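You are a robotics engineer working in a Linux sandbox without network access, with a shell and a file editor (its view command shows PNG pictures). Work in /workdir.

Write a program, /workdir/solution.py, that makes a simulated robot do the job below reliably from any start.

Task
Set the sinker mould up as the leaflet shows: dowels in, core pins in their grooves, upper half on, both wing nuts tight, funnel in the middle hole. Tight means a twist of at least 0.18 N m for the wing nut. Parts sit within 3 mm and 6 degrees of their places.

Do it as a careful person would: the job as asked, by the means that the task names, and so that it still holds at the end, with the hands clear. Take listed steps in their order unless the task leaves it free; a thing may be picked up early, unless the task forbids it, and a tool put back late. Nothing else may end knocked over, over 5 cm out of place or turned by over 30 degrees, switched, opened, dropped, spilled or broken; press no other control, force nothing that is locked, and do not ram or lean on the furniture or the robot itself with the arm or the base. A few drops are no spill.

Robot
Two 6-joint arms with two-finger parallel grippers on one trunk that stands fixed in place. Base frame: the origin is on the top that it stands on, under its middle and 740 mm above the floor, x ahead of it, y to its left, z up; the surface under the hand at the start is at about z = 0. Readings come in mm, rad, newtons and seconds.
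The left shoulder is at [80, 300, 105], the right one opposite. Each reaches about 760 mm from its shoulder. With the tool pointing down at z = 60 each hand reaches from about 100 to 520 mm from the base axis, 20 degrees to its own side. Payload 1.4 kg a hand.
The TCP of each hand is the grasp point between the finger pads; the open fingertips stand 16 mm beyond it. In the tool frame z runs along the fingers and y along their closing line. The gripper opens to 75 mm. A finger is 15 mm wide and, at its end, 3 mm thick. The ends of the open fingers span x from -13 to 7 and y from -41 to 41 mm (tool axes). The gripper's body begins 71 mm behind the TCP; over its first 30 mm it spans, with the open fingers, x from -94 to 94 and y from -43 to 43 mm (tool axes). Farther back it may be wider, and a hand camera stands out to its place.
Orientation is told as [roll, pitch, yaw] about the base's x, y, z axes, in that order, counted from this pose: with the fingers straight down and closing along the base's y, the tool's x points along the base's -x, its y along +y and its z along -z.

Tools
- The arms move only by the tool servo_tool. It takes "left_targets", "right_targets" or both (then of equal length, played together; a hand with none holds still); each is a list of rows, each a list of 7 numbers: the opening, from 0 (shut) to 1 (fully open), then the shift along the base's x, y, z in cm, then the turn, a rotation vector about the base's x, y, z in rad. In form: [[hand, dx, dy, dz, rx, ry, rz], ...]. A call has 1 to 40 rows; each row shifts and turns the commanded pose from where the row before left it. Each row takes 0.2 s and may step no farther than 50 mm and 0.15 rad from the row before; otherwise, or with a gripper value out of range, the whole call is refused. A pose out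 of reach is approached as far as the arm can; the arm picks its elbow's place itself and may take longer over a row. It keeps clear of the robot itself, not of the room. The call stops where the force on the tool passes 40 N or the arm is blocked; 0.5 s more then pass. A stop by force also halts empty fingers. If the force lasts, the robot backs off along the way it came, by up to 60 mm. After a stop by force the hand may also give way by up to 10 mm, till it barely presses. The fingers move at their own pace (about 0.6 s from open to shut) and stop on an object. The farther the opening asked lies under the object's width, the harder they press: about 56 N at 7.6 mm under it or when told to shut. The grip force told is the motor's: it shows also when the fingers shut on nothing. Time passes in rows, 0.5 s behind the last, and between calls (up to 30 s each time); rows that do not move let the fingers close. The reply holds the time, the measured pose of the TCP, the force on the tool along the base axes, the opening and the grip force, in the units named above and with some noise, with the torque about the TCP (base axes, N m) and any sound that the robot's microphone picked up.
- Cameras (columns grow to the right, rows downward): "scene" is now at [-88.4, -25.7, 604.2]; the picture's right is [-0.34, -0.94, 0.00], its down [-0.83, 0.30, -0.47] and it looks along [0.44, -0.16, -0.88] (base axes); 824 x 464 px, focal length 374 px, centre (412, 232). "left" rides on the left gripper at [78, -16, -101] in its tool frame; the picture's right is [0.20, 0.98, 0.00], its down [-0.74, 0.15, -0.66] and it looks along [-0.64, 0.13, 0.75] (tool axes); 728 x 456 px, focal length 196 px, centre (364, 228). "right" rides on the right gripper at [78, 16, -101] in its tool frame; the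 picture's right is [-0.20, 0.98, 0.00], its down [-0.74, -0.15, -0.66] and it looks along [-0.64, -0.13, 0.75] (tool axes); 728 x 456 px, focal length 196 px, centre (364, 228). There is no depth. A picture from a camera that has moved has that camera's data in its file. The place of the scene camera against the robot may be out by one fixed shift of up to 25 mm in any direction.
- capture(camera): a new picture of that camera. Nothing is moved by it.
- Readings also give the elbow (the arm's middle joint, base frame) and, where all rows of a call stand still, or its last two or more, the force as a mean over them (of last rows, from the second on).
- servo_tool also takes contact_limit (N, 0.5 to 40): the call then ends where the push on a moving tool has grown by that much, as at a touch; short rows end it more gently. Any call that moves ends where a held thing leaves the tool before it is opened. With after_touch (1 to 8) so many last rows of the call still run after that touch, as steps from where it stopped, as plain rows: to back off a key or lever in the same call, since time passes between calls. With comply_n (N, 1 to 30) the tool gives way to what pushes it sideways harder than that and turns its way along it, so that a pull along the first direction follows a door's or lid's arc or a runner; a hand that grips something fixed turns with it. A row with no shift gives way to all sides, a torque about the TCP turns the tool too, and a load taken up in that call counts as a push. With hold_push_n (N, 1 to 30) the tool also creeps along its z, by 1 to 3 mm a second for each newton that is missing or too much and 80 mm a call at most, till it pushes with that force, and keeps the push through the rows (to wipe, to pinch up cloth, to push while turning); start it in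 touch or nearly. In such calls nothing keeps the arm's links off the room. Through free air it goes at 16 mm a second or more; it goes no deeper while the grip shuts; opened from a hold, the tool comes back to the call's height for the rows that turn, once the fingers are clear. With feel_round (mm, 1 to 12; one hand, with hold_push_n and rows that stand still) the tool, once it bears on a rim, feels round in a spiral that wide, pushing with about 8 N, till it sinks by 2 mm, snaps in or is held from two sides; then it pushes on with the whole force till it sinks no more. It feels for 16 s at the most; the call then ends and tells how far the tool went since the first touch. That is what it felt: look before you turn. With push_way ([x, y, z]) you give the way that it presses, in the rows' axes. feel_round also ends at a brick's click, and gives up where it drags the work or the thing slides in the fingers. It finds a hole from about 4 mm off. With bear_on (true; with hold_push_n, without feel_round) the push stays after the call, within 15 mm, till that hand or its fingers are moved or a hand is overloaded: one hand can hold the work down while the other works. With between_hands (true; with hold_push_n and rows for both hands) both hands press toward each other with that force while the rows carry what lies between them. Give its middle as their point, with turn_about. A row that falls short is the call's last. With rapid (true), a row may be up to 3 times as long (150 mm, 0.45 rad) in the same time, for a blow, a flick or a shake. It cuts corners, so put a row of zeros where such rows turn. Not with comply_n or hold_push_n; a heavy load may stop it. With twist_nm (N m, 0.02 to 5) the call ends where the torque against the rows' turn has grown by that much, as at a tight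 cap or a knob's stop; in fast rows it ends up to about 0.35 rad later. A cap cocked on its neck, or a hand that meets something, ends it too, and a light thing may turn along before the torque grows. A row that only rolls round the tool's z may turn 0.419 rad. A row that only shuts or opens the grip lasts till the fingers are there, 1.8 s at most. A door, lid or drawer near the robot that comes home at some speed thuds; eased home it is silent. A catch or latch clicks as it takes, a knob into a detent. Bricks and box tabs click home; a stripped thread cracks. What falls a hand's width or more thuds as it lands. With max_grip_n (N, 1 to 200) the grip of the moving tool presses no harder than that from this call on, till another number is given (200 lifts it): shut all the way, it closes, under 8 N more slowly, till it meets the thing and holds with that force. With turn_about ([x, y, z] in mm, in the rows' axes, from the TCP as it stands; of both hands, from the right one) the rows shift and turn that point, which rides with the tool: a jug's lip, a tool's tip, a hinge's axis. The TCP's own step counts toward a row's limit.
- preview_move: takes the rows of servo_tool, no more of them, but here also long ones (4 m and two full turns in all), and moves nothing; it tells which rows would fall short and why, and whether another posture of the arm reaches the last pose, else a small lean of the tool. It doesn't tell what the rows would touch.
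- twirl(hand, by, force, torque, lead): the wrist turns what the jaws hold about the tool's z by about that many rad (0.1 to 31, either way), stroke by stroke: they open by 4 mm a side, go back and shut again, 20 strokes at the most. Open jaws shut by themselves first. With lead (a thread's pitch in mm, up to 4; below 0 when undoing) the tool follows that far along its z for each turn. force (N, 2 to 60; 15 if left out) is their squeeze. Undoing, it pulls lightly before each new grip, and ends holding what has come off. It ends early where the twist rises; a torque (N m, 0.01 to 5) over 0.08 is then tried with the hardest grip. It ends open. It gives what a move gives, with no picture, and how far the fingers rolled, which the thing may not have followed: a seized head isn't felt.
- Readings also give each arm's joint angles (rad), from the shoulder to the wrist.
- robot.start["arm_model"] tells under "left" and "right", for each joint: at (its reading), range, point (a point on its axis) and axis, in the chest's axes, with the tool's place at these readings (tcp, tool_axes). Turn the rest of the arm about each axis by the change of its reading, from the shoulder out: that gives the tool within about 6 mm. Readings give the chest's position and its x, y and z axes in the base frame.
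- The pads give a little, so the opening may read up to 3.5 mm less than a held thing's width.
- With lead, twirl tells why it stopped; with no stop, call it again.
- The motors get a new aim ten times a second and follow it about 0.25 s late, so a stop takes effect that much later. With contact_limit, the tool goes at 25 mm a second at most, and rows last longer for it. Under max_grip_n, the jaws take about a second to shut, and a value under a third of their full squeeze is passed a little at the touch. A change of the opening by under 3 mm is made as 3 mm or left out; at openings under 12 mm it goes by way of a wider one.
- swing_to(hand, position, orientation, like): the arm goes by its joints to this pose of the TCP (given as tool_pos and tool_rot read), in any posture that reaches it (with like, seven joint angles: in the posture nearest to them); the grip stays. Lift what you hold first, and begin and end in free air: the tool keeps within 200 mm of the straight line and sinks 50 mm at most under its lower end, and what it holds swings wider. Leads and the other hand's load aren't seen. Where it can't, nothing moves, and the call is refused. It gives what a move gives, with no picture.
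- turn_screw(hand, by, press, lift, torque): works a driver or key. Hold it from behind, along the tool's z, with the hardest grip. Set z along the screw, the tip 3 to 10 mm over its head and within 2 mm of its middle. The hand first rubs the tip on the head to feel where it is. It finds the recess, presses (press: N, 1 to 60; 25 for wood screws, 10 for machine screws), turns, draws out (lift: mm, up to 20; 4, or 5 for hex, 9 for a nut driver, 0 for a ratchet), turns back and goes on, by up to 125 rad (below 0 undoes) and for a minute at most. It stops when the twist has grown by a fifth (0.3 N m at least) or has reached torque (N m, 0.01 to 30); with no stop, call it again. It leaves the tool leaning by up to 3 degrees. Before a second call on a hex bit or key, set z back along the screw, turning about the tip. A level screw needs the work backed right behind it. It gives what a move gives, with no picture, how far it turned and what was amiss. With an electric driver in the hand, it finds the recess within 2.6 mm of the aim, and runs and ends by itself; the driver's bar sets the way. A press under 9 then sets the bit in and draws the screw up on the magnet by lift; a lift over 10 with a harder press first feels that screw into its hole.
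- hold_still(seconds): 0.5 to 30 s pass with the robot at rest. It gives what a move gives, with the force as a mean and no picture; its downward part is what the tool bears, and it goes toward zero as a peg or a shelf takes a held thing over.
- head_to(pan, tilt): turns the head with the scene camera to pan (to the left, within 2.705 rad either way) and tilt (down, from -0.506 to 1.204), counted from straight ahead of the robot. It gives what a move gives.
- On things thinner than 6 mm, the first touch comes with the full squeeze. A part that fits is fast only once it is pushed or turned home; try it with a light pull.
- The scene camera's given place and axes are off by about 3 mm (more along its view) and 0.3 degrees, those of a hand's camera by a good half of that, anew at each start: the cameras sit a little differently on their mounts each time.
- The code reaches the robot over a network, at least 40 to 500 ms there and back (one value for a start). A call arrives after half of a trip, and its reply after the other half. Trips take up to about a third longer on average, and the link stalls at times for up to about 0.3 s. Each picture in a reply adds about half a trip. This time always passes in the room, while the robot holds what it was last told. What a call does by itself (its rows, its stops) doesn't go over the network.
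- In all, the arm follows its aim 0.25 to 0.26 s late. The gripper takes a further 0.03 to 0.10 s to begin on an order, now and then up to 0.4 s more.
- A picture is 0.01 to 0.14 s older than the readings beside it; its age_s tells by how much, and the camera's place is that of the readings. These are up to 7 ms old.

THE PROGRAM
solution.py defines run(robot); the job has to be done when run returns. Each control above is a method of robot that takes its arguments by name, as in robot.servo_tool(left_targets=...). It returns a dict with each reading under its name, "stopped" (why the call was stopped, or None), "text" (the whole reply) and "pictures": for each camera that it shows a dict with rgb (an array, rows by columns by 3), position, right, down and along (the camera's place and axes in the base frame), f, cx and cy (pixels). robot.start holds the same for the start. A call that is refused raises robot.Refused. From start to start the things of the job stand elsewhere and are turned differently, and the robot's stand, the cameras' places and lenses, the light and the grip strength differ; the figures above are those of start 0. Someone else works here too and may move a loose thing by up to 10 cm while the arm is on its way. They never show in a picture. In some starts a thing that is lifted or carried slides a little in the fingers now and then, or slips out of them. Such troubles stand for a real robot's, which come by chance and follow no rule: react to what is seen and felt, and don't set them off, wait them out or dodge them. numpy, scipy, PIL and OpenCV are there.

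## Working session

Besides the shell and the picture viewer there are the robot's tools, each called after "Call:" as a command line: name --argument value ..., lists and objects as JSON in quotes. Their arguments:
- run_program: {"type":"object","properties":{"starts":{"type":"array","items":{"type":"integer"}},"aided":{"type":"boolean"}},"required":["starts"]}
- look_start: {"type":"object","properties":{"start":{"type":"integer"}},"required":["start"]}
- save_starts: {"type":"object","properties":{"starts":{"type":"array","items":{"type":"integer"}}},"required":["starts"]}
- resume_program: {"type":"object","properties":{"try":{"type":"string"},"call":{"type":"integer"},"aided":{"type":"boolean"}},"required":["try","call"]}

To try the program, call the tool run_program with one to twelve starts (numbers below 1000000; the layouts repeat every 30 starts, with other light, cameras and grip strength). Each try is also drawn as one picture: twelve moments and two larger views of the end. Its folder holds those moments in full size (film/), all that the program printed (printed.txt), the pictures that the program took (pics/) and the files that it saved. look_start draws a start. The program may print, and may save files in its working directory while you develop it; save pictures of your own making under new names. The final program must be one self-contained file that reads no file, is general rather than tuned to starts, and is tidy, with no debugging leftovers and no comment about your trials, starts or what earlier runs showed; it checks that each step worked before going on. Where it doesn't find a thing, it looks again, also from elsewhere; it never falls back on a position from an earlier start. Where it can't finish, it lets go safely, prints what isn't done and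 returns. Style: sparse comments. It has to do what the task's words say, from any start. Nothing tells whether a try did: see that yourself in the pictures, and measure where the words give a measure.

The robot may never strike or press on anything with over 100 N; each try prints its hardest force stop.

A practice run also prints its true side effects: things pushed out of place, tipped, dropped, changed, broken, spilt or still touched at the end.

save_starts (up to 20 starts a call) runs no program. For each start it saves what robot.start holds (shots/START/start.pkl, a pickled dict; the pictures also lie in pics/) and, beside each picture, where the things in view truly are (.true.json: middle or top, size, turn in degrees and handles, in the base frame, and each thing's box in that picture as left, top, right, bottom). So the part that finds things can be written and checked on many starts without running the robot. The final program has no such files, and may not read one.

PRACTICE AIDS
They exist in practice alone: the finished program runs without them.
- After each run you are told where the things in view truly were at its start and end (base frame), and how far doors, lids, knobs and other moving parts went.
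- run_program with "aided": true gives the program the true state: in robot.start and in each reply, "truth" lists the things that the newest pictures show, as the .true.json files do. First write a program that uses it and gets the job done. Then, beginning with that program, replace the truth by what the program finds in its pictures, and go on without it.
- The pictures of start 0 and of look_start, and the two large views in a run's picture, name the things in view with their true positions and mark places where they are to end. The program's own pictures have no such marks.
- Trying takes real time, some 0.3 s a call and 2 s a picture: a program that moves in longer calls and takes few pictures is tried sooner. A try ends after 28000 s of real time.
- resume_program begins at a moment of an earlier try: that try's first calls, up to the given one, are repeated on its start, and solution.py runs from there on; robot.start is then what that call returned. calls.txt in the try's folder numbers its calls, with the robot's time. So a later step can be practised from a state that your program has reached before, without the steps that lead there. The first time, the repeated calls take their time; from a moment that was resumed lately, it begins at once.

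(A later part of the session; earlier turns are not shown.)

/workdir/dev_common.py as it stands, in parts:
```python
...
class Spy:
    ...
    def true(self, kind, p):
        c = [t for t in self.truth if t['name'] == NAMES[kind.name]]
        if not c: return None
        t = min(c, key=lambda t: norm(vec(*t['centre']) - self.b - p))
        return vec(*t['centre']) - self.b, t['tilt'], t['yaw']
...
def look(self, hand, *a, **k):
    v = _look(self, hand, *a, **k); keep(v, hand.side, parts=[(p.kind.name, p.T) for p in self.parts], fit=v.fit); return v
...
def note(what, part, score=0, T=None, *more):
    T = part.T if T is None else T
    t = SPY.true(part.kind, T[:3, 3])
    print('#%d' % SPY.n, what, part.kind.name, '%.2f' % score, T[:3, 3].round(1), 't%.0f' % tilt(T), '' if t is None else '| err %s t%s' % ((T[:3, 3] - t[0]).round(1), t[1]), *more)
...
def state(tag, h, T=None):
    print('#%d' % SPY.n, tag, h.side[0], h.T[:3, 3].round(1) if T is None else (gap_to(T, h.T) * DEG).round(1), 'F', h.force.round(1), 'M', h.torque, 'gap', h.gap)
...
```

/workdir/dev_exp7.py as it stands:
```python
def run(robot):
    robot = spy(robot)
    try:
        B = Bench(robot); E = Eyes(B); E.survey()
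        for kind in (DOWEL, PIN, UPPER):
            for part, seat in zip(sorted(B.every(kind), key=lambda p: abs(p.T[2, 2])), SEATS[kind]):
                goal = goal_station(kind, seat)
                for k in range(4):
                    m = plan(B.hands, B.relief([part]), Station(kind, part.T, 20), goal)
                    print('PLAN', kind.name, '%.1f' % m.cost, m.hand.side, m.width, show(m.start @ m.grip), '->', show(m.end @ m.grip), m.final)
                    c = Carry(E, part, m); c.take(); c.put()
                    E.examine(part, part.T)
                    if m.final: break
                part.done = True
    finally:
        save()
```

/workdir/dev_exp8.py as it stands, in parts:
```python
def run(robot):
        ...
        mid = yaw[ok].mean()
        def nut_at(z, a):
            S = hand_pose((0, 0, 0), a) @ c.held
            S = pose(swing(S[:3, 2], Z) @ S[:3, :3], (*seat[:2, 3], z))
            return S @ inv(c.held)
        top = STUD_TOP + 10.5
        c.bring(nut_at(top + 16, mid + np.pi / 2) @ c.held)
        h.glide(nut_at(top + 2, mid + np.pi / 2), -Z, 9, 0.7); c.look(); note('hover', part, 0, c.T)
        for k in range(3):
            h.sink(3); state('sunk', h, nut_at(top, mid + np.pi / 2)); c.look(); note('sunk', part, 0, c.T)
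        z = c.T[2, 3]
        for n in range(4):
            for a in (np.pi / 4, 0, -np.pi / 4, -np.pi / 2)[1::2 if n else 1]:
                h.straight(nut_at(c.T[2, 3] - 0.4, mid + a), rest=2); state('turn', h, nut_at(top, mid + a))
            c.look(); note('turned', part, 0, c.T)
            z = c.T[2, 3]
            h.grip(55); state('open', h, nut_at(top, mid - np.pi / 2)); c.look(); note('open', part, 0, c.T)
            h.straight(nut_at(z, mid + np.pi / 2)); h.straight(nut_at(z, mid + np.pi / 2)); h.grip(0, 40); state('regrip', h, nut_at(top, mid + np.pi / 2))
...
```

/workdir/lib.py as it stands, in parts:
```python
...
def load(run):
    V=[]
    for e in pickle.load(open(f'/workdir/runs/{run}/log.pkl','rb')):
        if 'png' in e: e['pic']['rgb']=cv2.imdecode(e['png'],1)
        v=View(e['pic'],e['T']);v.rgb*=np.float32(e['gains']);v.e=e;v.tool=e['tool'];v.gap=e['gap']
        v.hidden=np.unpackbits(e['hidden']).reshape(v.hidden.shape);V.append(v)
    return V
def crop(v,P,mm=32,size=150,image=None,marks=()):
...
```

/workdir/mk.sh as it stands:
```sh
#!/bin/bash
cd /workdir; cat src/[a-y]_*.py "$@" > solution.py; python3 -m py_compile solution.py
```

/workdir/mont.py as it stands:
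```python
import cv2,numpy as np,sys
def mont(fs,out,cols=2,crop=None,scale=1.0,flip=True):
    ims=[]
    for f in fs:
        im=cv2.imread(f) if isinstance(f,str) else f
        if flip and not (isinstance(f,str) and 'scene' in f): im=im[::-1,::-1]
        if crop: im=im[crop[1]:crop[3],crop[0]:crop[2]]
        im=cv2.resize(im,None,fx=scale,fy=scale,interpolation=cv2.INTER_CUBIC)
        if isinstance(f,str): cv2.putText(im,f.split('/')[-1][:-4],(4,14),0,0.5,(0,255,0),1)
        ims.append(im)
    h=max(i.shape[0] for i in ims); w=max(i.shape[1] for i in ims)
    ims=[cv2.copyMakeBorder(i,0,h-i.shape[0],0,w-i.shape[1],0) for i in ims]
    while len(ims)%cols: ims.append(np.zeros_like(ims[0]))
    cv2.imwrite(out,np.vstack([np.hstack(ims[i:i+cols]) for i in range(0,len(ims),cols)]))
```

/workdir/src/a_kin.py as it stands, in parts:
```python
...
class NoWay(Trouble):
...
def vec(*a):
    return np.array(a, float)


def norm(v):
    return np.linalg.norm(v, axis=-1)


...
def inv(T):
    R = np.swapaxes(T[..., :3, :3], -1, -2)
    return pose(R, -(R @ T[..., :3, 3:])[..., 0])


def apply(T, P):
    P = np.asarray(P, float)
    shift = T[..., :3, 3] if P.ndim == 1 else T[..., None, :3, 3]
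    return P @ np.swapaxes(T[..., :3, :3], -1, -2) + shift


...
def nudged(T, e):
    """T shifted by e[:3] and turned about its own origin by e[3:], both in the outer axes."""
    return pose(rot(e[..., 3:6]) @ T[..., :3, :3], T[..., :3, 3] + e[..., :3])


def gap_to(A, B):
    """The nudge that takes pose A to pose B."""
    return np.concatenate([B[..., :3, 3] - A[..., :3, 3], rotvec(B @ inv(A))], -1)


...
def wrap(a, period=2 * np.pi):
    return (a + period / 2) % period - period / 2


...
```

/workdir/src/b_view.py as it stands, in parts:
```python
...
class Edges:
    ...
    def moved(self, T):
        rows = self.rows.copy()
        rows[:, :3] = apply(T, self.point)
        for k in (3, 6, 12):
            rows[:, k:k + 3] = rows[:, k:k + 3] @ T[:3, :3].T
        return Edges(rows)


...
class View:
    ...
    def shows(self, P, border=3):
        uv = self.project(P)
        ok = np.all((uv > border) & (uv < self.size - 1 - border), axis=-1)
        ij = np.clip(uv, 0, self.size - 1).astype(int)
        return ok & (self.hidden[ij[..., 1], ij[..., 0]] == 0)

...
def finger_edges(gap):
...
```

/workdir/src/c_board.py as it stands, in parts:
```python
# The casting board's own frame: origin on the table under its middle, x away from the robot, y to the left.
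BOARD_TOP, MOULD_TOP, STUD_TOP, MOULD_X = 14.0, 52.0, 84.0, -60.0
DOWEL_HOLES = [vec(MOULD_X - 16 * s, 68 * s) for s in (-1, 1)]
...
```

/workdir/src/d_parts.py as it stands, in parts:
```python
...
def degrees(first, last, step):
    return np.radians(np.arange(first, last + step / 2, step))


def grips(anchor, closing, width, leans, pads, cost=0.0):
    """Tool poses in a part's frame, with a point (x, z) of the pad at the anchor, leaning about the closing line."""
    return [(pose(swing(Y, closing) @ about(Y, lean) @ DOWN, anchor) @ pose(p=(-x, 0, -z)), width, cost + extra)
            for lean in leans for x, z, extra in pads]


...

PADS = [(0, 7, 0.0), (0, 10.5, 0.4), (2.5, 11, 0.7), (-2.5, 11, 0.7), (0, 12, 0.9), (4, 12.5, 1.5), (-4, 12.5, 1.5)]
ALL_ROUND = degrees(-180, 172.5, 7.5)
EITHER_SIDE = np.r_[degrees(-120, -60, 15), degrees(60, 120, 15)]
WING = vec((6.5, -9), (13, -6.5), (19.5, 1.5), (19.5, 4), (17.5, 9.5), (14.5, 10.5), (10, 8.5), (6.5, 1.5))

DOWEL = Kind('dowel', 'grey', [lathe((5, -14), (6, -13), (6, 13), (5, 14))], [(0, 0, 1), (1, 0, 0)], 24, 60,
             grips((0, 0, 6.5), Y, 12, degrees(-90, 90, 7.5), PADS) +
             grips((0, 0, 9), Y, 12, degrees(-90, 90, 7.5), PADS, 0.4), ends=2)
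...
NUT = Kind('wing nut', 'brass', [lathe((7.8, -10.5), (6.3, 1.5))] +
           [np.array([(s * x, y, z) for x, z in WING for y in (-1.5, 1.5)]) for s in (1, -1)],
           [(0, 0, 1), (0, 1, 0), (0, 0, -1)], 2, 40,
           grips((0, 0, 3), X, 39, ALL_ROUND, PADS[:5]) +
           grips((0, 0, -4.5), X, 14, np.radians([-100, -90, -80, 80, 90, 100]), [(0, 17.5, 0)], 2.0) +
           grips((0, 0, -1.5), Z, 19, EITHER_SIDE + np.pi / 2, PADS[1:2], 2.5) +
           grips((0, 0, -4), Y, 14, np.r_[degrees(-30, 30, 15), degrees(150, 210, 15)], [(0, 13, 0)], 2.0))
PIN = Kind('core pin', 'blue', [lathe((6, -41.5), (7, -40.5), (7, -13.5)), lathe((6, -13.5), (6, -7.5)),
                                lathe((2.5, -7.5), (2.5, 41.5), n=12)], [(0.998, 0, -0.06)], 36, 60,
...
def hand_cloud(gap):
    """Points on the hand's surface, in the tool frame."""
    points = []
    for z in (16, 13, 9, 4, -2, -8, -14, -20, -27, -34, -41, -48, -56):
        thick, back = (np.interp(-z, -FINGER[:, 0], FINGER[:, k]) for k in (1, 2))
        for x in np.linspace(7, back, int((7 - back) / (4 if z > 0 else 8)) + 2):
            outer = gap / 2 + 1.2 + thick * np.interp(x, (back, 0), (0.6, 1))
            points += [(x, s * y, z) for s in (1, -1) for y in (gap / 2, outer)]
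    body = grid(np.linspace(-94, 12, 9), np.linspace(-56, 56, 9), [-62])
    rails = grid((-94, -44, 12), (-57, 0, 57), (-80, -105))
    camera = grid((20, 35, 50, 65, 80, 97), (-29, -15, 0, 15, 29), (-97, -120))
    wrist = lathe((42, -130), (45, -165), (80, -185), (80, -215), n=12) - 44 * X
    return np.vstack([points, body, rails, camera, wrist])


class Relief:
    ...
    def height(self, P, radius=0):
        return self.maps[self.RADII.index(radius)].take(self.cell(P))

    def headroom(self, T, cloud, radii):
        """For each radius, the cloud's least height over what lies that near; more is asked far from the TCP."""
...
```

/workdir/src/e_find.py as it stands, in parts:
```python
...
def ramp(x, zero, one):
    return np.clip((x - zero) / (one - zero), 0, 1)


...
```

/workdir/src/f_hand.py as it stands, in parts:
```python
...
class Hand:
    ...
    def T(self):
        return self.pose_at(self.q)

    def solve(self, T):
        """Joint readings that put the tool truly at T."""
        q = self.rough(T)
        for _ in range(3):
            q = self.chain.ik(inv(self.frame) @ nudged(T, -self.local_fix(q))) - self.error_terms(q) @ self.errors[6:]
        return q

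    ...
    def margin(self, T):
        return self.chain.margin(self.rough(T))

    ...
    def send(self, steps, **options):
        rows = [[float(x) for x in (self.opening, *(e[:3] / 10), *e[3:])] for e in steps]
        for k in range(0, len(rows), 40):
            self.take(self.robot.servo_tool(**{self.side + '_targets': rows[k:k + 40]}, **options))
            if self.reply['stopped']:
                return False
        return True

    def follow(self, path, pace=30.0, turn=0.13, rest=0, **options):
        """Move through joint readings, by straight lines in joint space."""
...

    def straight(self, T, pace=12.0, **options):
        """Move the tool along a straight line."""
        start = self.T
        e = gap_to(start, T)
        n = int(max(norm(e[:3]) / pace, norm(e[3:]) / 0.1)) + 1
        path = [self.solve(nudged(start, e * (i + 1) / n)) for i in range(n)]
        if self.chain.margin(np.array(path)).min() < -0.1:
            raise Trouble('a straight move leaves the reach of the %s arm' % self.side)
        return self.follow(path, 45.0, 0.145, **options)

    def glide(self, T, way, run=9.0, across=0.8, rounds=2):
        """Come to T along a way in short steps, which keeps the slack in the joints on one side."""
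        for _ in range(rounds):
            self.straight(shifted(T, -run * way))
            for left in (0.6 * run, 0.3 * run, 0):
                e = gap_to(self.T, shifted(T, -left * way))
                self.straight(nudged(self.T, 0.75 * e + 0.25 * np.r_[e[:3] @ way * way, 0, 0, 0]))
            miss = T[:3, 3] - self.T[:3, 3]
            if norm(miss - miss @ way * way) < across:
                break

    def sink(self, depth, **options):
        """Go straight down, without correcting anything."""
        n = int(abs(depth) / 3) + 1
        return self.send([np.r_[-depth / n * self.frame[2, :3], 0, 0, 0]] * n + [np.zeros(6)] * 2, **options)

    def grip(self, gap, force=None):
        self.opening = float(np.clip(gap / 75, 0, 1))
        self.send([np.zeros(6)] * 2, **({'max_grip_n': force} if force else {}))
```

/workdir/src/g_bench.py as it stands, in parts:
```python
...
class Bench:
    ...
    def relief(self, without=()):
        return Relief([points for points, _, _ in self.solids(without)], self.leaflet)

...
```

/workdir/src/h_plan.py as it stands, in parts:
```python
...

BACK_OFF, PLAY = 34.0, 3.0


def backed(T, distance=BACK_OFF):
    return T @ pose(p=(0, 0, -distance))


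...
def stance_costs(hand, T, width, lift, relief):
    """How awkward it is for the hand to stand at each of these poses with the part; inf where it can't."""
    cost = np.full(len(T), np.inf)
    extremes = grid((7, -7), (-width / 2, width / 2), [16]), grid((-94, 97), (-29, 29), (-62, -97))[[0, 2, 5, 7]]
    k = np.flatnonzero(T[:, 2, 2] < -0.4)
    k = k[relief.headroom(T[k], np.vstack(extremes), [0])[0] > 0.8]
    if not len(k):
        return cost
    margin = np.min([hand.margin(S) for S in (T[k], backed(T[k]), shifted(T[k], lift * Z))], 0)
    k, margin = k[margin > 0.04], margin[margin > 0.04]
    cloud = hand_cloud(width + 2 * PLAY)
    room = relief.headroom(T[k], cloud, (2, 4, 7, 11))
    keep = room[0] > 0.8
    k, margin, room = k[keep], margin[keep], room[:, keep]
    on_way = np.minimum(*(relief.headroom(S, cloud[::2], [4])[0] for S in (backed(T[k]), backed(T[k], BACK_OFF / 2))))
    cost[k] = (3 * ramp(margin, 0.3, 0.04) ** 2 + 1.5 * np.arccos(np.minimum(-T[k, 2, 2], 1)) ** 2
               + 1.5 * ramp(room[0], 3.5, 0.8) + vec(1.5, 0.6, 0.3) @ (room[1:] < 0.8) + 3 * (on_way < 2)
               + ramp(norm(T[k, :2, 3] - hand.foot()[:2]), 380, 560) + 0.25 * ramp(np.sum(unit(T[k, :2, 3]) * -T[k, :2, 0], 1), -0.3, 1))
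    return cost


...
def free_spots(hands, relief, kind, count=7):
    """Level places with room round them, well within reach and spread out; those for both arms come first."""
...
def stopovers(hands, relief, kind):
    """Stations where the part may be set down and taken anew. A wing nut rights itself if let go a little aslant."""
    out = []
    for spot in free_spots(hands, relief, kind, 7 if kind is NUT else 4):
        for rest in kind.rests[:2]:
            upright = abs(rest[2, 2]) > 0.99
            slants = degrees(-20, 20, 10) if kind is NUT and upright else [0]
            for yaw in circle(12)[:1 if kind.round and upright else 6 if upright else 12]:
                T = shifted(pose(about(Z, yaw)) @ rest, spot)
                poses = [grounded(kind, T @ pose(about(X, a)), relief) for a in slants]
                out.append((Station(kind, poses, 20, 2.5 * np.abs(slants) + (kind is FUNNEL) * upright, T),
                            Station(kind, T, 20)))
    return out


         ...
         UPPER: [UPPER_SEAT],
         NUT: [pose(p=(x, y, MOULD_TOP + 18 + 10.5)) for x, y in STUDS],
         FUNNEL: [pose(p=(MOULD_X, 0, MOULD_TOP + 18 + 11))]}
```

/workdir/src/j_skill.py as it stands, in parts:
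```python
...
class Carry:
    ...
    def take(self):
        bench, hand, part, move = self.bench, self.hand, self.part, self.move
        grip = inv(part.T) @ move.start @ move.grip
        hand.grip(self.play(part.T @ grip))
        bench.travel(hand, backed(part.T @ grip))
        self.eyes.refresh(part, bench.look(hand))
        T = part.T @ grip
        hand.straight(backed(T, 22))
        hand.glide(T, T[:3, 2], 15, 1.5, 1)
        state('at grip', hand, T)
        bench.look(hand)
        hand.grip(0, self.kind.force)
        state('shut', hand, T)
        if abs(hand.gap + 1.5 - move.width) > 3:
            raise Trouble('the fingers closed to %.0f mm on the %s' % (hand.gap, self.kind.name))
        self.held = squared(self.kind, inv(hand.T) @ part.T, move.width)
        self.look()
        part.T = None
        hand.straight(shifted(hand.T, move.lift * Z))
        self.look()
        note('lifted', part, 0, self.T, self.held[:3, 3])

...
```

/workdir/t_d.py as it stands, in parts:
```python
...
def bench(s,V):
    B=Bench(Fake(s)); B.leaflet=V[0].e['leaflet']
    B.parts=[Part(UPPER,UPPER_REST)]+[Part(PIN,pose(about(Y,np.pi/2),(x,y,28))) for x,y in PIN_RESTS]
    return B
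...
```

```bash
cd /workdir && cat > t_v.py <<'E'
exec(open('lib.py').read())
import json
ims=[]
for s,P in ((3,(-157,-268,11)),(9,(158,-169,10)),(13,(103,-272,10)),(15,(165,-208,10)),(17,(-153,-279,8)),(21,(173,21,8))):
    V=load(f'010_start{s}'); P=vec(*P)
    near=sorted([v for v in V[1:] if v.shows(P)],key=lambda v:norm(v.T[:3,3]-P))[:2]
    for v in near: ims.append(crop(v,P,50,300))
mont(ims,'pics/m.png',4,None,1,False)
for s in range(30):
    t=json.load(open(f'shots/{s}/pics/000_scene.true.json'))['things']
    for c in ('left','right'): t+=[u for u in json.load(open(f'shots/{s}/pics/000_{c}.true.json'))['things'] if u['centre'] not in [w['centre'] for w in t]]
    b=[u for u in t if u['name']=='casting board'][0]['centre']
    print(s,b[:2],' '.join('%s(%d,%d,%d y%d t%d)'%(u['name'].split()[1][0],u['centre'][0]-b[0],u['centre'][1]-b[1],u['centre'][2],u['yaw'],u['tilt']) for n in ('wing nut','steel dowel','pouring funnel') for u in t if u['name']==n))
E
python3 t_v.py
```

```text
0 [340.0, 0.0] n(17,-291,8 y-91 t90) n(-41,-241,22 y-115 t90) d(15,-141,28 y32 t0) d(-120,-281,6 y180 t90) f(-34,-172,33 y29 t0)
1 [290.0, 0.0] n(129,-249,22 y171 t90) n(-164,-195,8 y-57 t90) d(108,-280,14 y-172 t0) d(5,-134,28 y-177 t0) f(-19,-214,33 y-64 t0)
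2 [340.0, 0.0] n(-171,-120,7 y-139 t122) n(140,-196,22 y-8 t90) d(128,-141,28 y94 t0) d(97,-138,28 y53 t0) f(-39,-241,33 y-50 t0)
3 [340.0, 50.0] n(-168,-154,9 y4 t81) n(-157,-268,11 y176 t70) d(33,-295,14 y123 t0) d(121,-187,28 y157 t0) f(144,-36,33 y164 t0)
4 [340.0, 0.0] n(139,-115,22 y-89 t90) n(76,-234,22 y-8 t90) d(160,-238,14 y-174 t0) d(-27,-242,28 y-21 t0) f(-59,-290,19 y173 t0)
5 [340.0, 0.0] n(-99,-258,22 y-20 t90) n(-177,-133,8 y56 t90) d(-171,-234,14 y-50 t0) d(127,-180,28 y-78 t0) f(48,-246,33 y14 t0)
6 [340.0, 0.0] n(135,-176,22 y-136 t90) n(146,-112,22 y-86 t90) d(-175,-206,14 y103 t0) d(33,-284,14 y-7 t0) f(-44,-251,33 y177 t0)
7 [290.0, 0.0] n(-49,-238,22 y-145 t90) n(10,-174,22 y-176 t90) d(138,-215,28 y57 t0) d(50,-278,14 y-35 t0) f(-11,-316,19 y69 t0)
8 [340.0, 0.0] n(-7,-218,22 y-106 t90) n(-24,-293,8 y93 t90) d(30,-241,28 y0 t0) d(12,-278,14 y126 t0) f(110,-214,33 y178 t3)
9 [340.0, 0.0] n(77,-262,22 y-176 t90) n(158,-169,10 y-100 t72) d(128,-90,28 y-151 t0) d(54,-315,14 y-140 t0) f(134,38,33 y-52 t0)
10 [340.0, 0.0] n(-139,-158,22 y22 t90) n(-25,-250,22 y-61 t90) d(21,-314,14 y-75 t0) d(-184,-193,14 y147 t0) f(-134,-283,19 y-175 t0)
11 [340.0, 0.0] n(-43,-306,8 y-109 t90) n(126,-244,22 y-18 t90) d(162,-104,14 y44 t0) d(-1,-324,14 y-171 t0) f(93,-141,33 y126 t0)
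12 [290.0, 0.0] n(147,-240,22 y-1 t90) n(148,-85,22 y25 t90) d(27,-272,14 y36 t0) d(76,-281,6 y180 t90) f(147,40,33 y-85 t0)
13 [340.0, 0.0] n(103,-272,11 y153 t72) n(19,-281,9 y-129 t80) d(-142,-214,28 y144 t0) d(-105,-295,14 y-140 t0) f(57,-139,33 y4 t0)
14 [340.0, 0.0] n(125,43,22 y53 t90) n(-89,-260,22 y91 t90) d(89,-292,14 y120 t0) d(24,-213,28 y123 t0) f(15,-302,19 y64 t0)
15 [340.0, 0.0] n(146,-4,22 y-38 t90) n(164,-208,11 y101 t180) d(71,-251,28 y124 t0) d(-190,-164,14 y-162 t0) f(-29,-293,19 y118 t0)
16 [340.0, 0.0] n(124,-129,22 y-47 t90) n(-164,-123,8 y-77 t90) d(127,-212,28 y-19 t0) d(-170,-204,14 y160 t0) f(-72,-295,19 y-71 t0)
17 [340.0, 50.0] n(121,-134,22 y104 t90) n(-153,-279,8 y33 t90) d(129,-72,28 y-25 t0) d(-169,-185,14 y131 t0) f(-74,-299,14 y5 t65)
18 [290.0, -50.0] n(-46,-313,8 y154 t90) n(-169,-122,8 y-174 t90) d(-163,-179,14 y23 t0) d(98,-262,28 y65 t0) f(143,-163,33 y-136 t0)
19 [340.0, 0.0] n(64,-281,9 y-136 t80) n(135,-233,22 y-28 t90) d(-176,-214,14 y-46 t0) d(-32,-148,28 y-16 t0) f(19,-176,33 y12 t0)
20 [340.0, 100.0] n(-165,-207,8 y-139 t90) n(-74,-283,8 y-165 t90) d(-10,-316,14 y-179 t0) d(45,-303,14 y-140 t0) f(110,-147,33 y135 t0)
21 [340.0, -100.0] n(172,21,8 y-128 t90) n(-42,-311,8 y-17 t90) d(-161,141,14 y-125 t0) d(-131,-235,28 y99 t0) f(146,-126,33 y-108 t0)
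22 [340.0, 0.0] n(-99,-280,11 y163 t0) n(-10,-161,22 y51 t90) d(-131,-139,28 y-100 t0) d(112,-256,28 y40 t0) f(148,-128,33 y90 t0)
23 [340.0, 0.0] n(27,-219,22 y-94 t90) n(-72,-290,8 y120 t90) d(-130,-177,28 y-174 t0) d(68,-279,14 y94 t0) f(-172,-198,19 y81 t0)
24 [340.0, 0.0] n(136,-161,22 y-42 t90) n(69,-293,8 y-90 t90) d(-157,-224,14 y-148 t0) d(-84,-308,14 y-114 t0) f(3,-217,33 y-34 t0)
25 [340.0, 50.0] n(136,-49,22 y-24 t90) n(1,-273,11 y-133 t71) d(-18,-328,14 y84 t0) d(89,-247,28 y-79 t0) f(-170,-247,19 y-33 t0)
26 [340.0, 100.0] n(-147,-245,22 y20 t90) n(18,-304,8 y90 t90) d(73,-248,28 y-156 t0) d(124,-244,28 y-3 t0) f(-139,-181,33 y-74 t0)
27 [340.0, 0.0] n(43,-280,8 y-24 t90) n(142,-75,22 y-119 t90) d(-146,-218,28 y-32 t0) d(-184,-117,14 y76 t0) f(129,-208,33 y-5 t0)
28 [340.0, 0.0] n(25,-294,8 y175 t90) n(148,34,22 y134 t90) d(23,-172,28 y-66 t0) d(-149,-134,28 y-125 t0) f(117,-286,14 y16 t67)
29 [340.0, 0.0] n(-7,-294,8 y54 t90) n(110,-255,22 y135 t90) d(142,31,28 y82 t0) d(122,-159,28 y100 t0) f(9,-187,33 y16 t0)
```

View /workdir/pics/m.png

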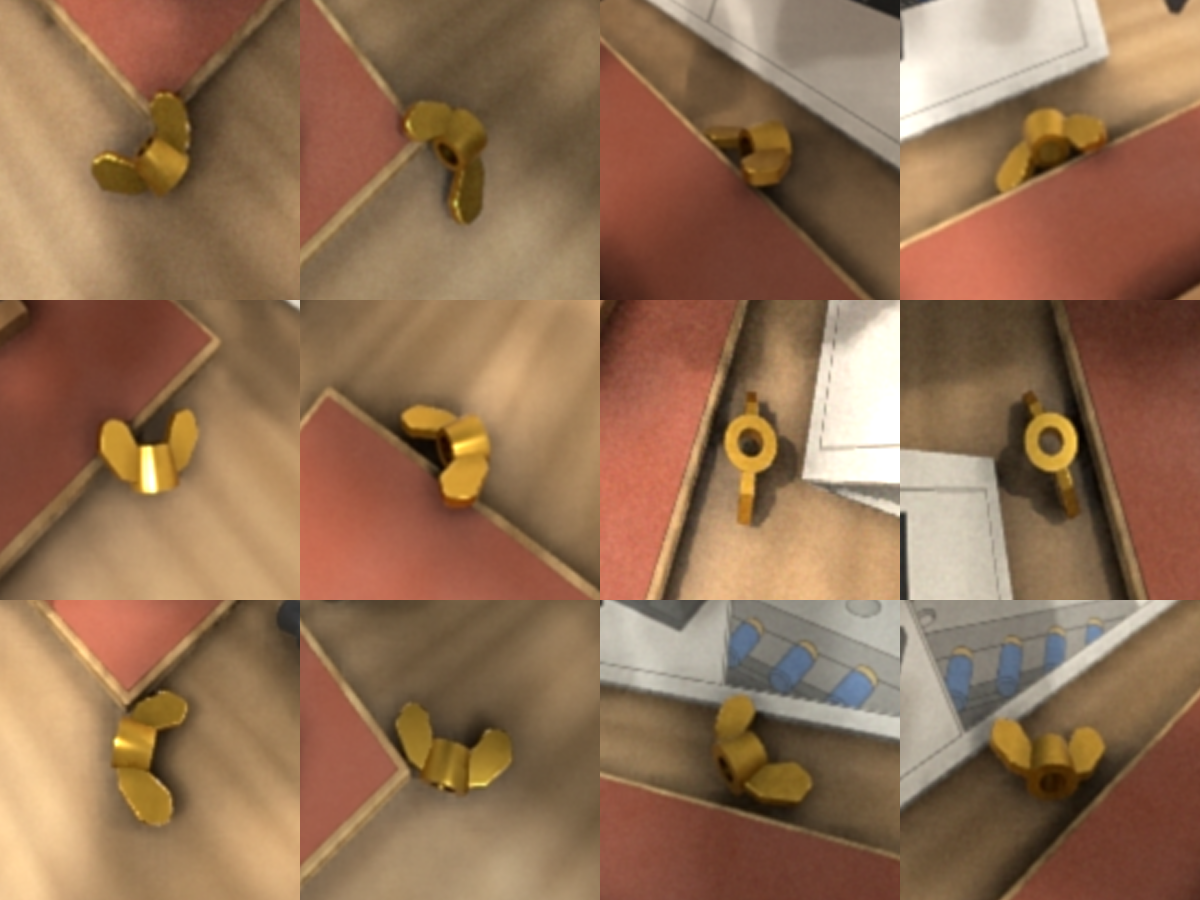

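```bash
cd /workdir && python3 - <<'E'
s=open('/workdir/src/d_parts.py').read()
a=s.index("           grips((0, 0, 3), X, 39"); b=s.index("PIN = Kind")
s=s[:a]+"           grips((0, 0, 3), X, 39, ALL_ROUND, PADS))\n"+s[b:]
s=s.replace("EITHER_SIDE = np.r_[degrees(-120, -60, 15), degrees(60, 120, 15)]\n","")
open('/workdir/src/d_parts.py','w').write(s)
s=open('/workdir/src/h_plan.py').read()
s=s.replace("""    for spot in free_spots(hands, relief, kind, 7 if kind is NUT else 4):
""","""    spots = free_spots(hands, relief, kind, 6 if kind is NUT else 4)
    if kind is NUT:
        spots += [spot for spot in MOULD_SPOTS if abs(relief.height(spot, 16) - spot[2]) < 2]
    for spot in spots:
""")
s=s.replace("BACK_OFF, PLAY = 34.0, 3.0\n","BACK_OFF, PLAY = 34.0, 3.0\nMOULD_SPOTS = [vec(MOULD_X, y, UPPER_TOP) for y in (-32, 32)]\n")
s=s.replace("MOULD_TOP + 18 +","UPPER_TOP +")
open('/workdir/src/h_plan.py','w').write(s)
s=open('/workdir/src/c_board.py').read()
s=s.replace("BOARD_TOP, MOULD_TOP, STUD_TOP, MOULD_X = 14.0, 52.0, 84.0, -60.0","BOARD_TOP, MOULD_TOP, UPPER_TOP, STUD_TOP, MOULD_X = 14.0, 52.0, 70.0, 84.0, -60.0")
open('/workdir/src/c_board.py','w').write(s)
E
./mk.sh dev_common.py dev_exp8.py
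```

```text
(no output)
```

Call:
run_program --starts '[0]' --aided true

```text
start 0: the program crashed; ended at 212 s after 140 calls; force stops 0; side effects: none; picture: runs/016_start0/film.png
truly, at the start (base frame, mm): core pin middle [267.0, 210.0, 28.0], turned -90.0 degrees; core pin middle [267.0, 160.0, 28.0], turned -90.0 degrees; core pin middle [382.0, 210.0, 28.0], turned -90.0 degrees; core pin middle [382.0, 160.0, 28.0], turned -90.0 degrees; steel dowel middle [355.0, -141.0, 28.0], turned 32.0 degrees; steel dowel middle [220.0, -281.0, 6.0], turned 180.0 degrees; upper mould half middle [405.0, 0.0, 30.0], turned -90.0 degrees; pouring funnel middle [306.0, -172.0, 33.0], turned 29.0 degrees; wing nut middle [357.0, -291.0, 8.0], turned -91.0 degrees; wing nut middle [299.0, -241.0, 22.0], turned -115.0 degrees; casting board middle [340.0, 0.0, 14.0], turned -90.0 degrees; sinker mould middle [266.0, 0.0, 49.0], turned -90.0 degrees; mould leaflet middle [622.0, -29.0, 133.0], turned -88.0 degrees
truly, at the end (base frame, mm): core pin middle [267.0, 210.0, 28.0], turned -90.0 degrees; core pin middle [267.0, 160.0, 28.0], turned -90.0 degrees; core pin middle [382.0, 210.0, 28.0], turned -90.0 degrees; core pin middle [382.0, 160.0, 28.0], turned -90.0 degrees; steel dowel middle [355.0, -141.0, 28.0], turned 32.0 degrees; steel dowel middle [220.0, -281.0, 6.0], turned 180.0 degrees; upper mould half middle [280.0, -1.0, 61.0], turned -90.0 degrees; pouring funnel middle [306.0, -172.0, 33.0], turned 29.0 degrees; wing nut middle [357.0, -291.0, 8.0], turned -91.0 degrees; wing nut middle [280.0, -85.0, 87.0], turned 45.0 degrees; sinker mould middle [266.0, 0.0, 49.0], turned -90.0 degrees; casting board middle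 [340.0, 0.0, 14.0], turned -90.0 degrees; mould leaflet middle [622.0, -29.0, 133.0], turned -88.0 degrees
37.4
#98 laid wing nut 0.00 [  72.6 -240.3   26.6] t20 | err [-0.4 -0.3 -0.4] t23
#102 examine wing nut 0.79 [  73.5 -245.4   24.5] t0 | err [ 0.5 -0.4 -0.5] t0
#104 examine wing nut 0.79 [  73.9 -245.    24.5] t0 | err [ 0.9 -0.  -0.5] t0
PLAN 5.1 right 39 73,-245,34 y75 p0 r0 -> -60,-85,104 y150 p0 r0 True
#107 refresh wing nut 0.89 [  73.9 -245.    25.1] t1 | err [ 0.9 -0.   0.1] t0
#112 at grip r [-0.8 -0.7 -0.7 -0.  -0.  -0.3] F [ 0.5 -0.1  1.7] M [-0.02  0.05 -0.01] gap 56.5
#114 shut r [-0.5 -1.1 -1.5  0.   0.2  0.2] F [1.7 0.7 0.8] M [ 0.03  0.05 -0.03] gap 38.2
#117 lifted wing nut 0.00 [  73.6 -245.9   38.7] t1 | err [-0.4 -0.9  0.7] t0 [-1.17 -0.    8.43]
#119 brought wing nut 0.00 [-57.1 -85.4 116.3] t0 | err [ 0.9 -0.4  1.3] t1
#128 hover wing nut 0.00 [-61.1 -84.4  97.4] t0 | err [ 0.9 -0.4  0.4] t1
#129 sunk r [-1.2  0.6  0.6 -0.  -0.1  0.4] F [1.9 1.8 1.7] M [-0.04  0.04  0.  ] gap 38.2
#130 sunk wing nut 0.00 [-60.9 -84.4  95. ] t0 | err [ 0.1 -0.4  1. ] t1
#131 sunk r [-0.1 -0.2 -2.   0.1 -0.2  0.2] F [0.9 1.2 0.5] M [-0.06  0.    0.  ] gap 38.2
#132 sunk wing nut 0.00 [-60.1 -85.   92.6] t0 | err [ 0.9 -0.   0.6] t1
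#133 sunk r [-0.3  0.2 -5.3  0.1 -0.3  0.3] F [0.9 0.9 0.7] M [-0.05  0.02 -0.04] gap 38.2
#134 sunk wing nut 0.00 [-59.8 -84.9  89. ] t0 | err [0.2 0.1 1. ] t0
#135 turn r [ 0.2 -0.6 -6.  -0.1 -0.8  0.6] F [-0.1  1.3  0.9] M [-0.09 -0.08  0.06] gap 38.2
#136 turn r [ 0.2  0.  -6.2 -0.1 -0.1 -0.2] F [1.  1.2 0.3] M [-0.25  0.04  0.07] gap 38.2
#137 turn r [ 0.2  0.6 -6.6  0.3 -0.5 -0.1] F [2.6 2.1 2.3] M [-0.09  0.01  0.03] gap 38.2
#138 turned wing nut 0.00 [-59.9 -84.5  88. ] t0 | err [0.1 0.5 1. ] t0
#139 open r [-0.2  0.9 -6.5 -0.1 -0.4 -0.1] F [0.6 0.6 0.7] M [-0.05  0.03  0.  ] gap 55.1
#140 open wing nut 0.00 [-59.9 -84.5  88. ] t0 | err [0.1 0.5 1. ] t0
Traceback (most recent call last):
  File "solution.py", line 1625, in run
    h.straight(nut_at(z, mid + np.pi / 2)); h.straight(nut_at(z, mid + np.pi / 2)); h.grip(0, 40); state('regrip', h, nut_at(top, mid + np.pi / 2))
    ~~~~~~~~~~^^^^^^^^^^^^^^^^^^^^^^^^^^^^
  File "solution.py", line 943, in straight
    raise Trouble('a straight move leaves the reach of the %s arm' % self.side)
<run_path>.Trouble: a straight move leaves the reach of the right arm
```

```bash
cd /workdir && python3 - <<'E'
s=open('/workdir/src/f_hand.py').read()
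a=s.index("    def straight"); b=s.index("    def glide")
s=s[:a]+'''    def through(self, poses, **options):
        path = [self.solve(T) for T in poses]
        if self.chain.margin(np.array(path)).min() < -0.1:
            raise NoWay('a move leaves the reach of the %s arm' % self.side)
        return self.follow(path, 45.0, 0.148, **options)

    def straight(self, T, pace=12.0, **options):
        e = gap_to(self.T, T)
        n = int(max(norm(e[:3]) / pace, norm(e[3:]) / 0.1)) + 1
        return self.through([nudged(self.T, e * (i + 1) / n) for i in range(n)], **options)

'''+s[b:]
open('/workdir/src/f_hand.py','w').write(s)
s=open('/workdir/dev_exp8.py').read()
a=s.index("        for k in range(3):\n            h.sink"); b=s.index("    finally")
s=s[:a]+'''        for k in range(4):
            h.sink(3); state('sunk', h, nut_at(top, mid + np.pi / 2))
        c.look(); note('sunk', part, 0, c.T)
        def yaw_now(): return mid + wrap(np.arctan2(-h.T[0, 1], h.T[1, 1]) - mid)
        for n in range(24):
            z = c.T[2, 3]
            ok = h.through([nut_at(z - 0.6 * k / 26, a) for k, a in enumerate(np.linspace(yaw_now(), mid - np.pi / 2, 27)[1:])], rest=2, twist_nm=0.15)
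            state('turn', h, nut_at(top, mid - np.pi / 2))
            if not ok: break
            z = c.T[2, 3]
            h.grip(55); c.look(); note('open', part, 0, c.T)
            h.through([nut_at(z, a) for a in np.linspace(yaw_now(), mid + np.pi / 2, 25)[1:]]); h.straight(nut_at(z, mid + np.pi / 2)); h.grip(0, 40)
        print(h.reply['text'][:200])
        for k in range(14):
            h.send([np.r_[0, 0, 0, -0.04 * h.frame[2, :3]]] + [np.zeros(6)] * 2); state('tight', h, nut_at(top, mid - np.pi / 2))
        c.look(); note('end', part, 0, c.T)
        h.grip(55); state('open', h, nut_at(top, mid - np.pi / 2)); h.straight(backed(h.T))
'''+s[b:]
open('/workdir/dev_exp8.py','w').write(s)
E
./mk.sh dev_common.py dev_exp8.py
```

```text
(no output)
```

Call:
run_program --starts '[0]' --aided true

```text
start 0: the program crashed; ended at 144 s after 87 calls; force stops 0; side effects: none; picture: runs/017_start0/film.png
truly, at the start (base frame, mm): core pin middle [267.0, 210.0, 28.0], turned -90.0 degrees; core pin middle [267.0, 160.0, 28.0], turned -90.0 degrees; core pin middle [382.0, 210.0, 28.0], turned -90.0 degrees; core pin middle [382.0, 160.0, 28.0], turned -90.0 degrees; steel dowel middle [355.0, -141.0, 28.0], turned 32.0 degrees; steel dowel middle [220.0, -281.0, 6.0], turned 180.0 degrees; upper mould half middle [405.0, 0.0, 30.0], turned -90.0 degrees; pouring funnel middle [306.0, -172.0, 33.0], turned 29.0 degrees; wing nut middle [357.0, -291.0, 8.0], turned -91.0 degrees; wing nut middle [299.0, -241.0, 22.0], turned -115.0 degrees; casting board middle [340.0, 0.0, 14.0], turned -90.0 degrees; sinker mould middle [266.0, 0.0, 49.0], turned -90.0 degrees; mould leaflet middle [622.0, -29.0, 133.0], turned -88.0 degrees
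truly, at the end (base frame, mm): core pin middle [268.0, 210.0, 28.0], turned -90.0 degrees; core pin middle [268.0, 160.0, 28.0], turned -90.0 degrees; core pin middle [383.0, 210.0, 28.0], turned -90.0 degrees; core pin middle [383.0, 160.0, 28.0], turned -90.0 degrees; steel dowel middle [355.0, -141.0, 28.0], turned 32.0 degrees; steel dowel middle [220.0, -281.0, 6.0], turned 180.0 degrees; upper mould half middle [279.0, -1.0, 61.0], turned -90.0 degrees; pouring funnel middle [306.0, -172.0, 33.0], turned 29.0 degrees; wing nut middle [327.0, -246.0, 22.0], turned 162.0 degrees; sinker mould middle [266.0, 0.0, 49.0], turned -90.0 degrees; casting board middle [340.0, 0.0, 14.0], turned -90.0 degrees; mould leaflet middle [622.0, -29.0, 133.0], turned -88.0 degrees
2] t90
#32 examine wing nut 0.87 [  17.1 -290.4    7.8] t90 | err [ 0.1  0.6 -0.2] t90
#34 examine wing nut 0.87 [  17.3 -290.9    7.8] t90 | err [ 0.3  0.1 -0.2] t90
#36 examine dowel 0.70 [-120.3 -281.3    6. ] t90 | err [-0.3 -0.3  0. ] t90
#38 examine dowel 0.78 [-119.8 -281.4    6. ] t90 | err [ 0.2 -0.4  0. ] t90
#40 examine dowel 0.77 [  15.1 -141.2   28. ] t0 | err [ 0.1 -0.2 -0. ] t0
#42 examine dowel 0.76 [  15.1 -141.1   28. ] t0 | err [ 0.1 -0.1 -0. ] t0
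#45 refresh upper half 0.97 [65.2  0.1 30.3] t0 | err [0.2 0.1 0.3] t0
#50 at grip r [-1.1  1.4  0.4  0.1  0.1 -0.1] F [-5.  -4.5 -1.5] M [ 0.03 -0.07  0.04] gap 74.9
#52 shut r [-0.4  1.8 -0.7 -0.1  0.1  0. ] F [-3.6 -3.   0.1] M [ 0.31 -0.2   0.02] gap 55.8
#55 lifted upper half 0.00 [60.2 -2.9 43.6] t1 | err [ 0.2  0.1 -0.4] t1 [ 2.55 -0.   13.77]
#57 brought upper half 0.00 [-61.8  -1.8  98.5] t2 | err [-0.8  0.2  0.5] t2
#65 hover r [-0.5 -0.6 33.3 -0.3  0.2 -0.1] F [ 0.4  0.4 -2.9] M [-0.03  0.01 -0.01] gap 55.8
#66 hover upper half 0.00 [-60.8  -0.5  94.5] t0 | err [-0.8  0.5 -0.5] t1
#67 sunk r [-1.4 -0.5  0.6 -0.1 -0.2  0.2] F [ 1.2  1.1 -3.4] M [-0.04  0.02 -0.01] gap 55.8
#71 examine upper half 0.91 [-60.5  -0.7  61.6] t0 | err [0.5 0.3 0.6] t0
#73 examine upper half 0.89 [-60.5  -0.8  61.8] t0 | err [0.5 0.2 0.8] t0
#75 examine wing nut 0.87 [ -42.1 -241.4   25.2] t91 | err [-0.1  1.6  3.2] t90
#77 examine wing nut 0.87 [ -41.8 -242.7   21.8] t90 | err [ 0.2  0.3 -0.2] t90
PLAN 13.0 right 39 -46,-239,34 y-27 p29 r0 -> 70,-250,36 y-89 p-39 r0 False
#80 refresh wing nut 0.64 [ -41.7 -242.6   21.6] t89 | err [ 0.3  0.4 -0.4] t90
#85 at grip r [-0.4 -0.2  0.7 -0.1 -0.1 -0.1] F [-0.3  1.1  0.2] M [-0.02  0.07 -0.01] gap 56.9
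   #87 servo_tool STOP stopped in row 1 (right hand): the held thing left the tool; the commanded pose is now the measured one []
#87 shut r [-2.3  1.3 -1.3  0.   0.2  0.2] F [0.3 0.5 0.8] M [-0.01  0.    0.03] gap 0.0
Traceback (most recent call last):
  File "solution.py", line 1603, in run
    c = Carry(E, part, m); c.take()
                           ~~~~~~^^
  File "solution.py", line 1471, in take
    raise Trouble('the fingers closed to %.0f mm on the %s' % (hand.gap, self.kind.name))
<run_path>.Trouble: the fingers closed to 0 mm on the wing nut
```

```bash
cd /workdir && sed -n '/hover wing nut/,$p' runs/017_start0/printed.txt | cut -c1-170 | head -42
```

```text
(no output)
```

```bash
cd /workdir && cat > t_v.py <<'E'
exec(open('lib.py').read())
ims=[]
for run,ns in (('017_start0',(86,)),('016_start0',(86,88,90,98,113,115))):
  V=load(run)
  for v in V:
    if v.e['n'] in ns:
        c=[T for k,T in v.e['parts'] if k=='wing nut' and T is not None]
        T=min(c,key=lambda T:norm(T[:3,3]-v.tool[:3,3]))
        print(v.e['n'],'tips in tool',apply(inv(v.tool)@T,[(19.5,0,2.75),(-19.5,0,2.75)]).round(1).tolist(),'lowest',apply(v.tool,hand_cloud(50))[:,2].min().round(1),v.gap)
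        ims.append(crop(v,apply(v.tool,(0,0,8)),38,360,marks=[finger_edges(v.gap).moved(v.tool).point]))
mont(ims,'pics/m.png',4,None,1,False)
E
python3 t_v.py; grep -A8 "PLAN 1" runs/016_start0/printed.txt | cut -c1-150
```

```text
86 tips in tool [[3.4, -19.7, 13.7], [3.3, 19.3, 13.7]] lowest 17.6 56.9
86 tips in tool [[-57.6, -32.8, 78.2], [-42.1, 2.0, 70.0]] lowest 31.8 37.4
88 tips in tool [[-77.8, -55.9, -3.3], [-47.7, -55.4, 21.6]] lowest 34.1 37.4
98 tips in tool [[-66.1, -58.1, -19.5], [-36.3, -57.7, 5.7]] lowest 14.4 37.4
113 tips in tool [[-0.0, -20.0, 6.6], [0.0, 19.0, 6.6]] lowest 18.3 56.5
115 tips in tool [[-1.7, -19.4, 5.5], [-1.7, 19.6, 5.6]] lowest 17.2 38.2
PLAN 13.0 right 39 -47,-240,34 y-28 p29 r0 -> 70,-250,36 y-89 p-39 r0 False
#76 refresh wing nut 0.64 [ -41.8 -242.7   21.8] t89 | err [ 0.2  0.3 -0.2] t90
#81 at grip r [-0.1 -0.5 -1.5  0.  -0.2  0. ] F [0.  0.1 1.2] M [-0.04  0.03 -0.07] gap 56.9
#83 shut r [-1.  -0.1 -2.5 -0.1  0.2  0.6] F [-0.8  0.3  0. ] M [0.01 0.04 0.  ] gap 37.4
#86 lifted wing nut 0.00 [ -42.6 -243.4   38.8] t89 | err [ 0.4 -0.4 -0.2] t90 [-0.56 -0.   12.21]
#88 brought wing nut 0.00 [  70.6 -241.4   45. ] t20 | err [-0.4 -0.4 -0. ] t22
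#97 laid r [ 1.4  1.3 -0.2  0.  -0.6 -0.1] F [-1.3  0.2  2. ] M [ 0.   -0.01  0.04] gap 37.4
#98 laid wing nut 0.00 [  72.6 -240.3   26.6] t20 | err [-0.4 -0.3 -0.4] t23
#102 examine wing nut 0.79 [  73.5 -245.4   24.5] t0 | err [ 0.5 -0.4 -0.5] t0
```

View /workdir/pics/m.png

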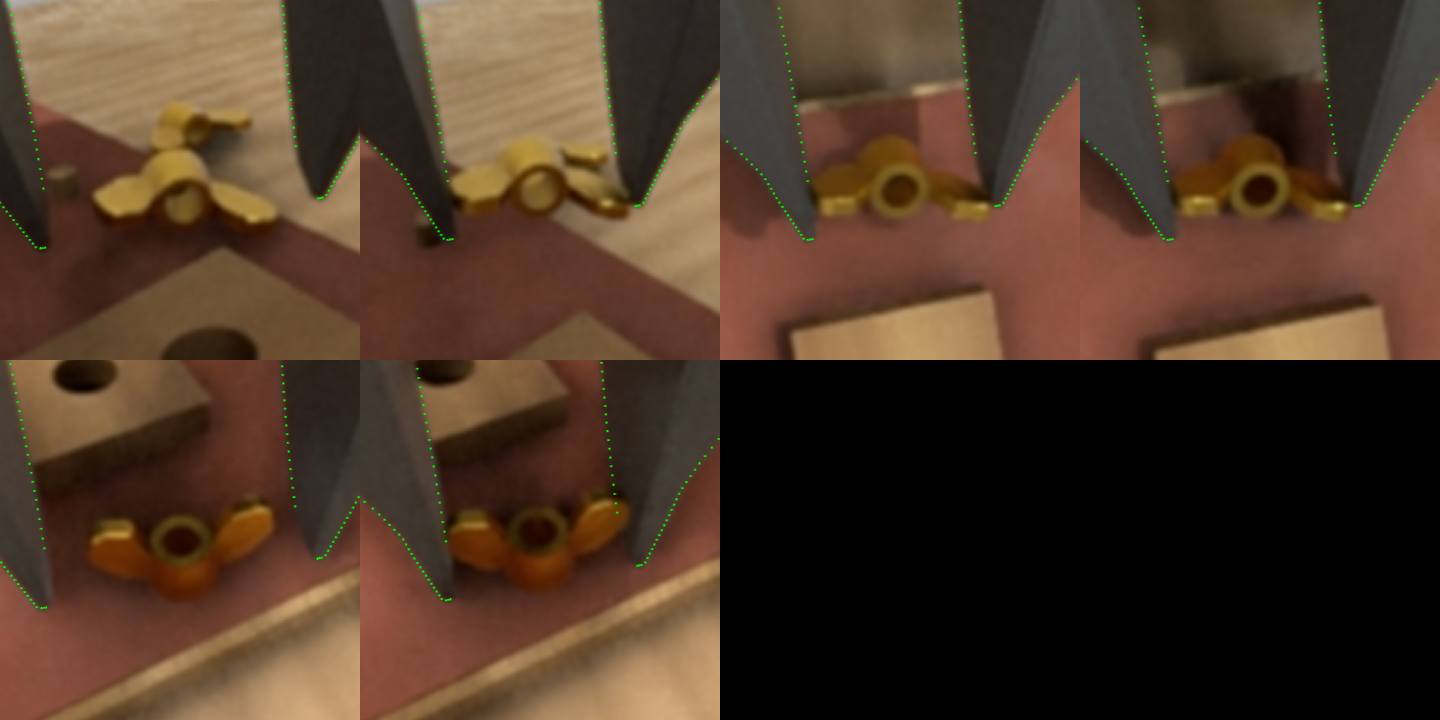

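```bash
cd /workdir
python3 - <<'E'
s=open('/workdir/src/d_parts.py').read()
s=s.replace("PADS = [(0, 7, 0.0), (0, 10.5, 0.4), (2.5, 11, 0.7), (-2.5, 11, 0.7), (0, 12, 0.9), (4, 12.5, 1.5), (-4, 12.5, 1.5)]","PADS = [(0, 7, 0.0), (0, 9.5, 0.3), (1.5, 10, 0.5), (-1.5, 10, 0.5), (2, 11.5, 1.2), (-2, 11.5, 1.2)]")
s=s.replace("for z in (16, 13, 9, 4,","for z in (14, 9, 4,")
s=s.replace("[(0, 0, 1), (0, 1, 0), (0, 0, -1)], 2, 40,","[(0, 0, 1), (0, 1, 0), (0, 0, -1)], 2, 25,")
open('/workdir/src/d_parts.py','w').write(s)
s=open('/workdir/src/h_plan.py').read()
s=s.replace("(-width / 2, width / 2), [16])","(-width / 2, width / 2), [14])")
s=s.replace("+ 1.5 * ramp(room[0], 3.5, 0.8) +","+ 0.5 * ramp(room[0], 3.5, 0.8) +")
open('/workdir/src/h_plan.py','w').write(s)
s=open('/workdir/src/j_skill.py').read()
s=s.replace("""        state('at grip', hand, T)
""","""        room = bench.relief([part]).headroom(hand.T[None], hand_cloud(hand.gap), [0])[0, 0]
        if room < 6 and self.kind in (NUT, DOWEL) and abs(part.T[2, 2]) < 0.7:
            hand.sink(room + 1.5)
        state('at grip %.1f %.1f' % (room, bench.relief([part]).headroom(hand.T[None], hand_cloud(hand.gap), [0])[0, 0]), hand, T)
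""")
open('/workdir/src/j_skill.py','w').write(s)
E
./mk.sh dev_common.py dev_exp8.py
```

```text
(no output)
```

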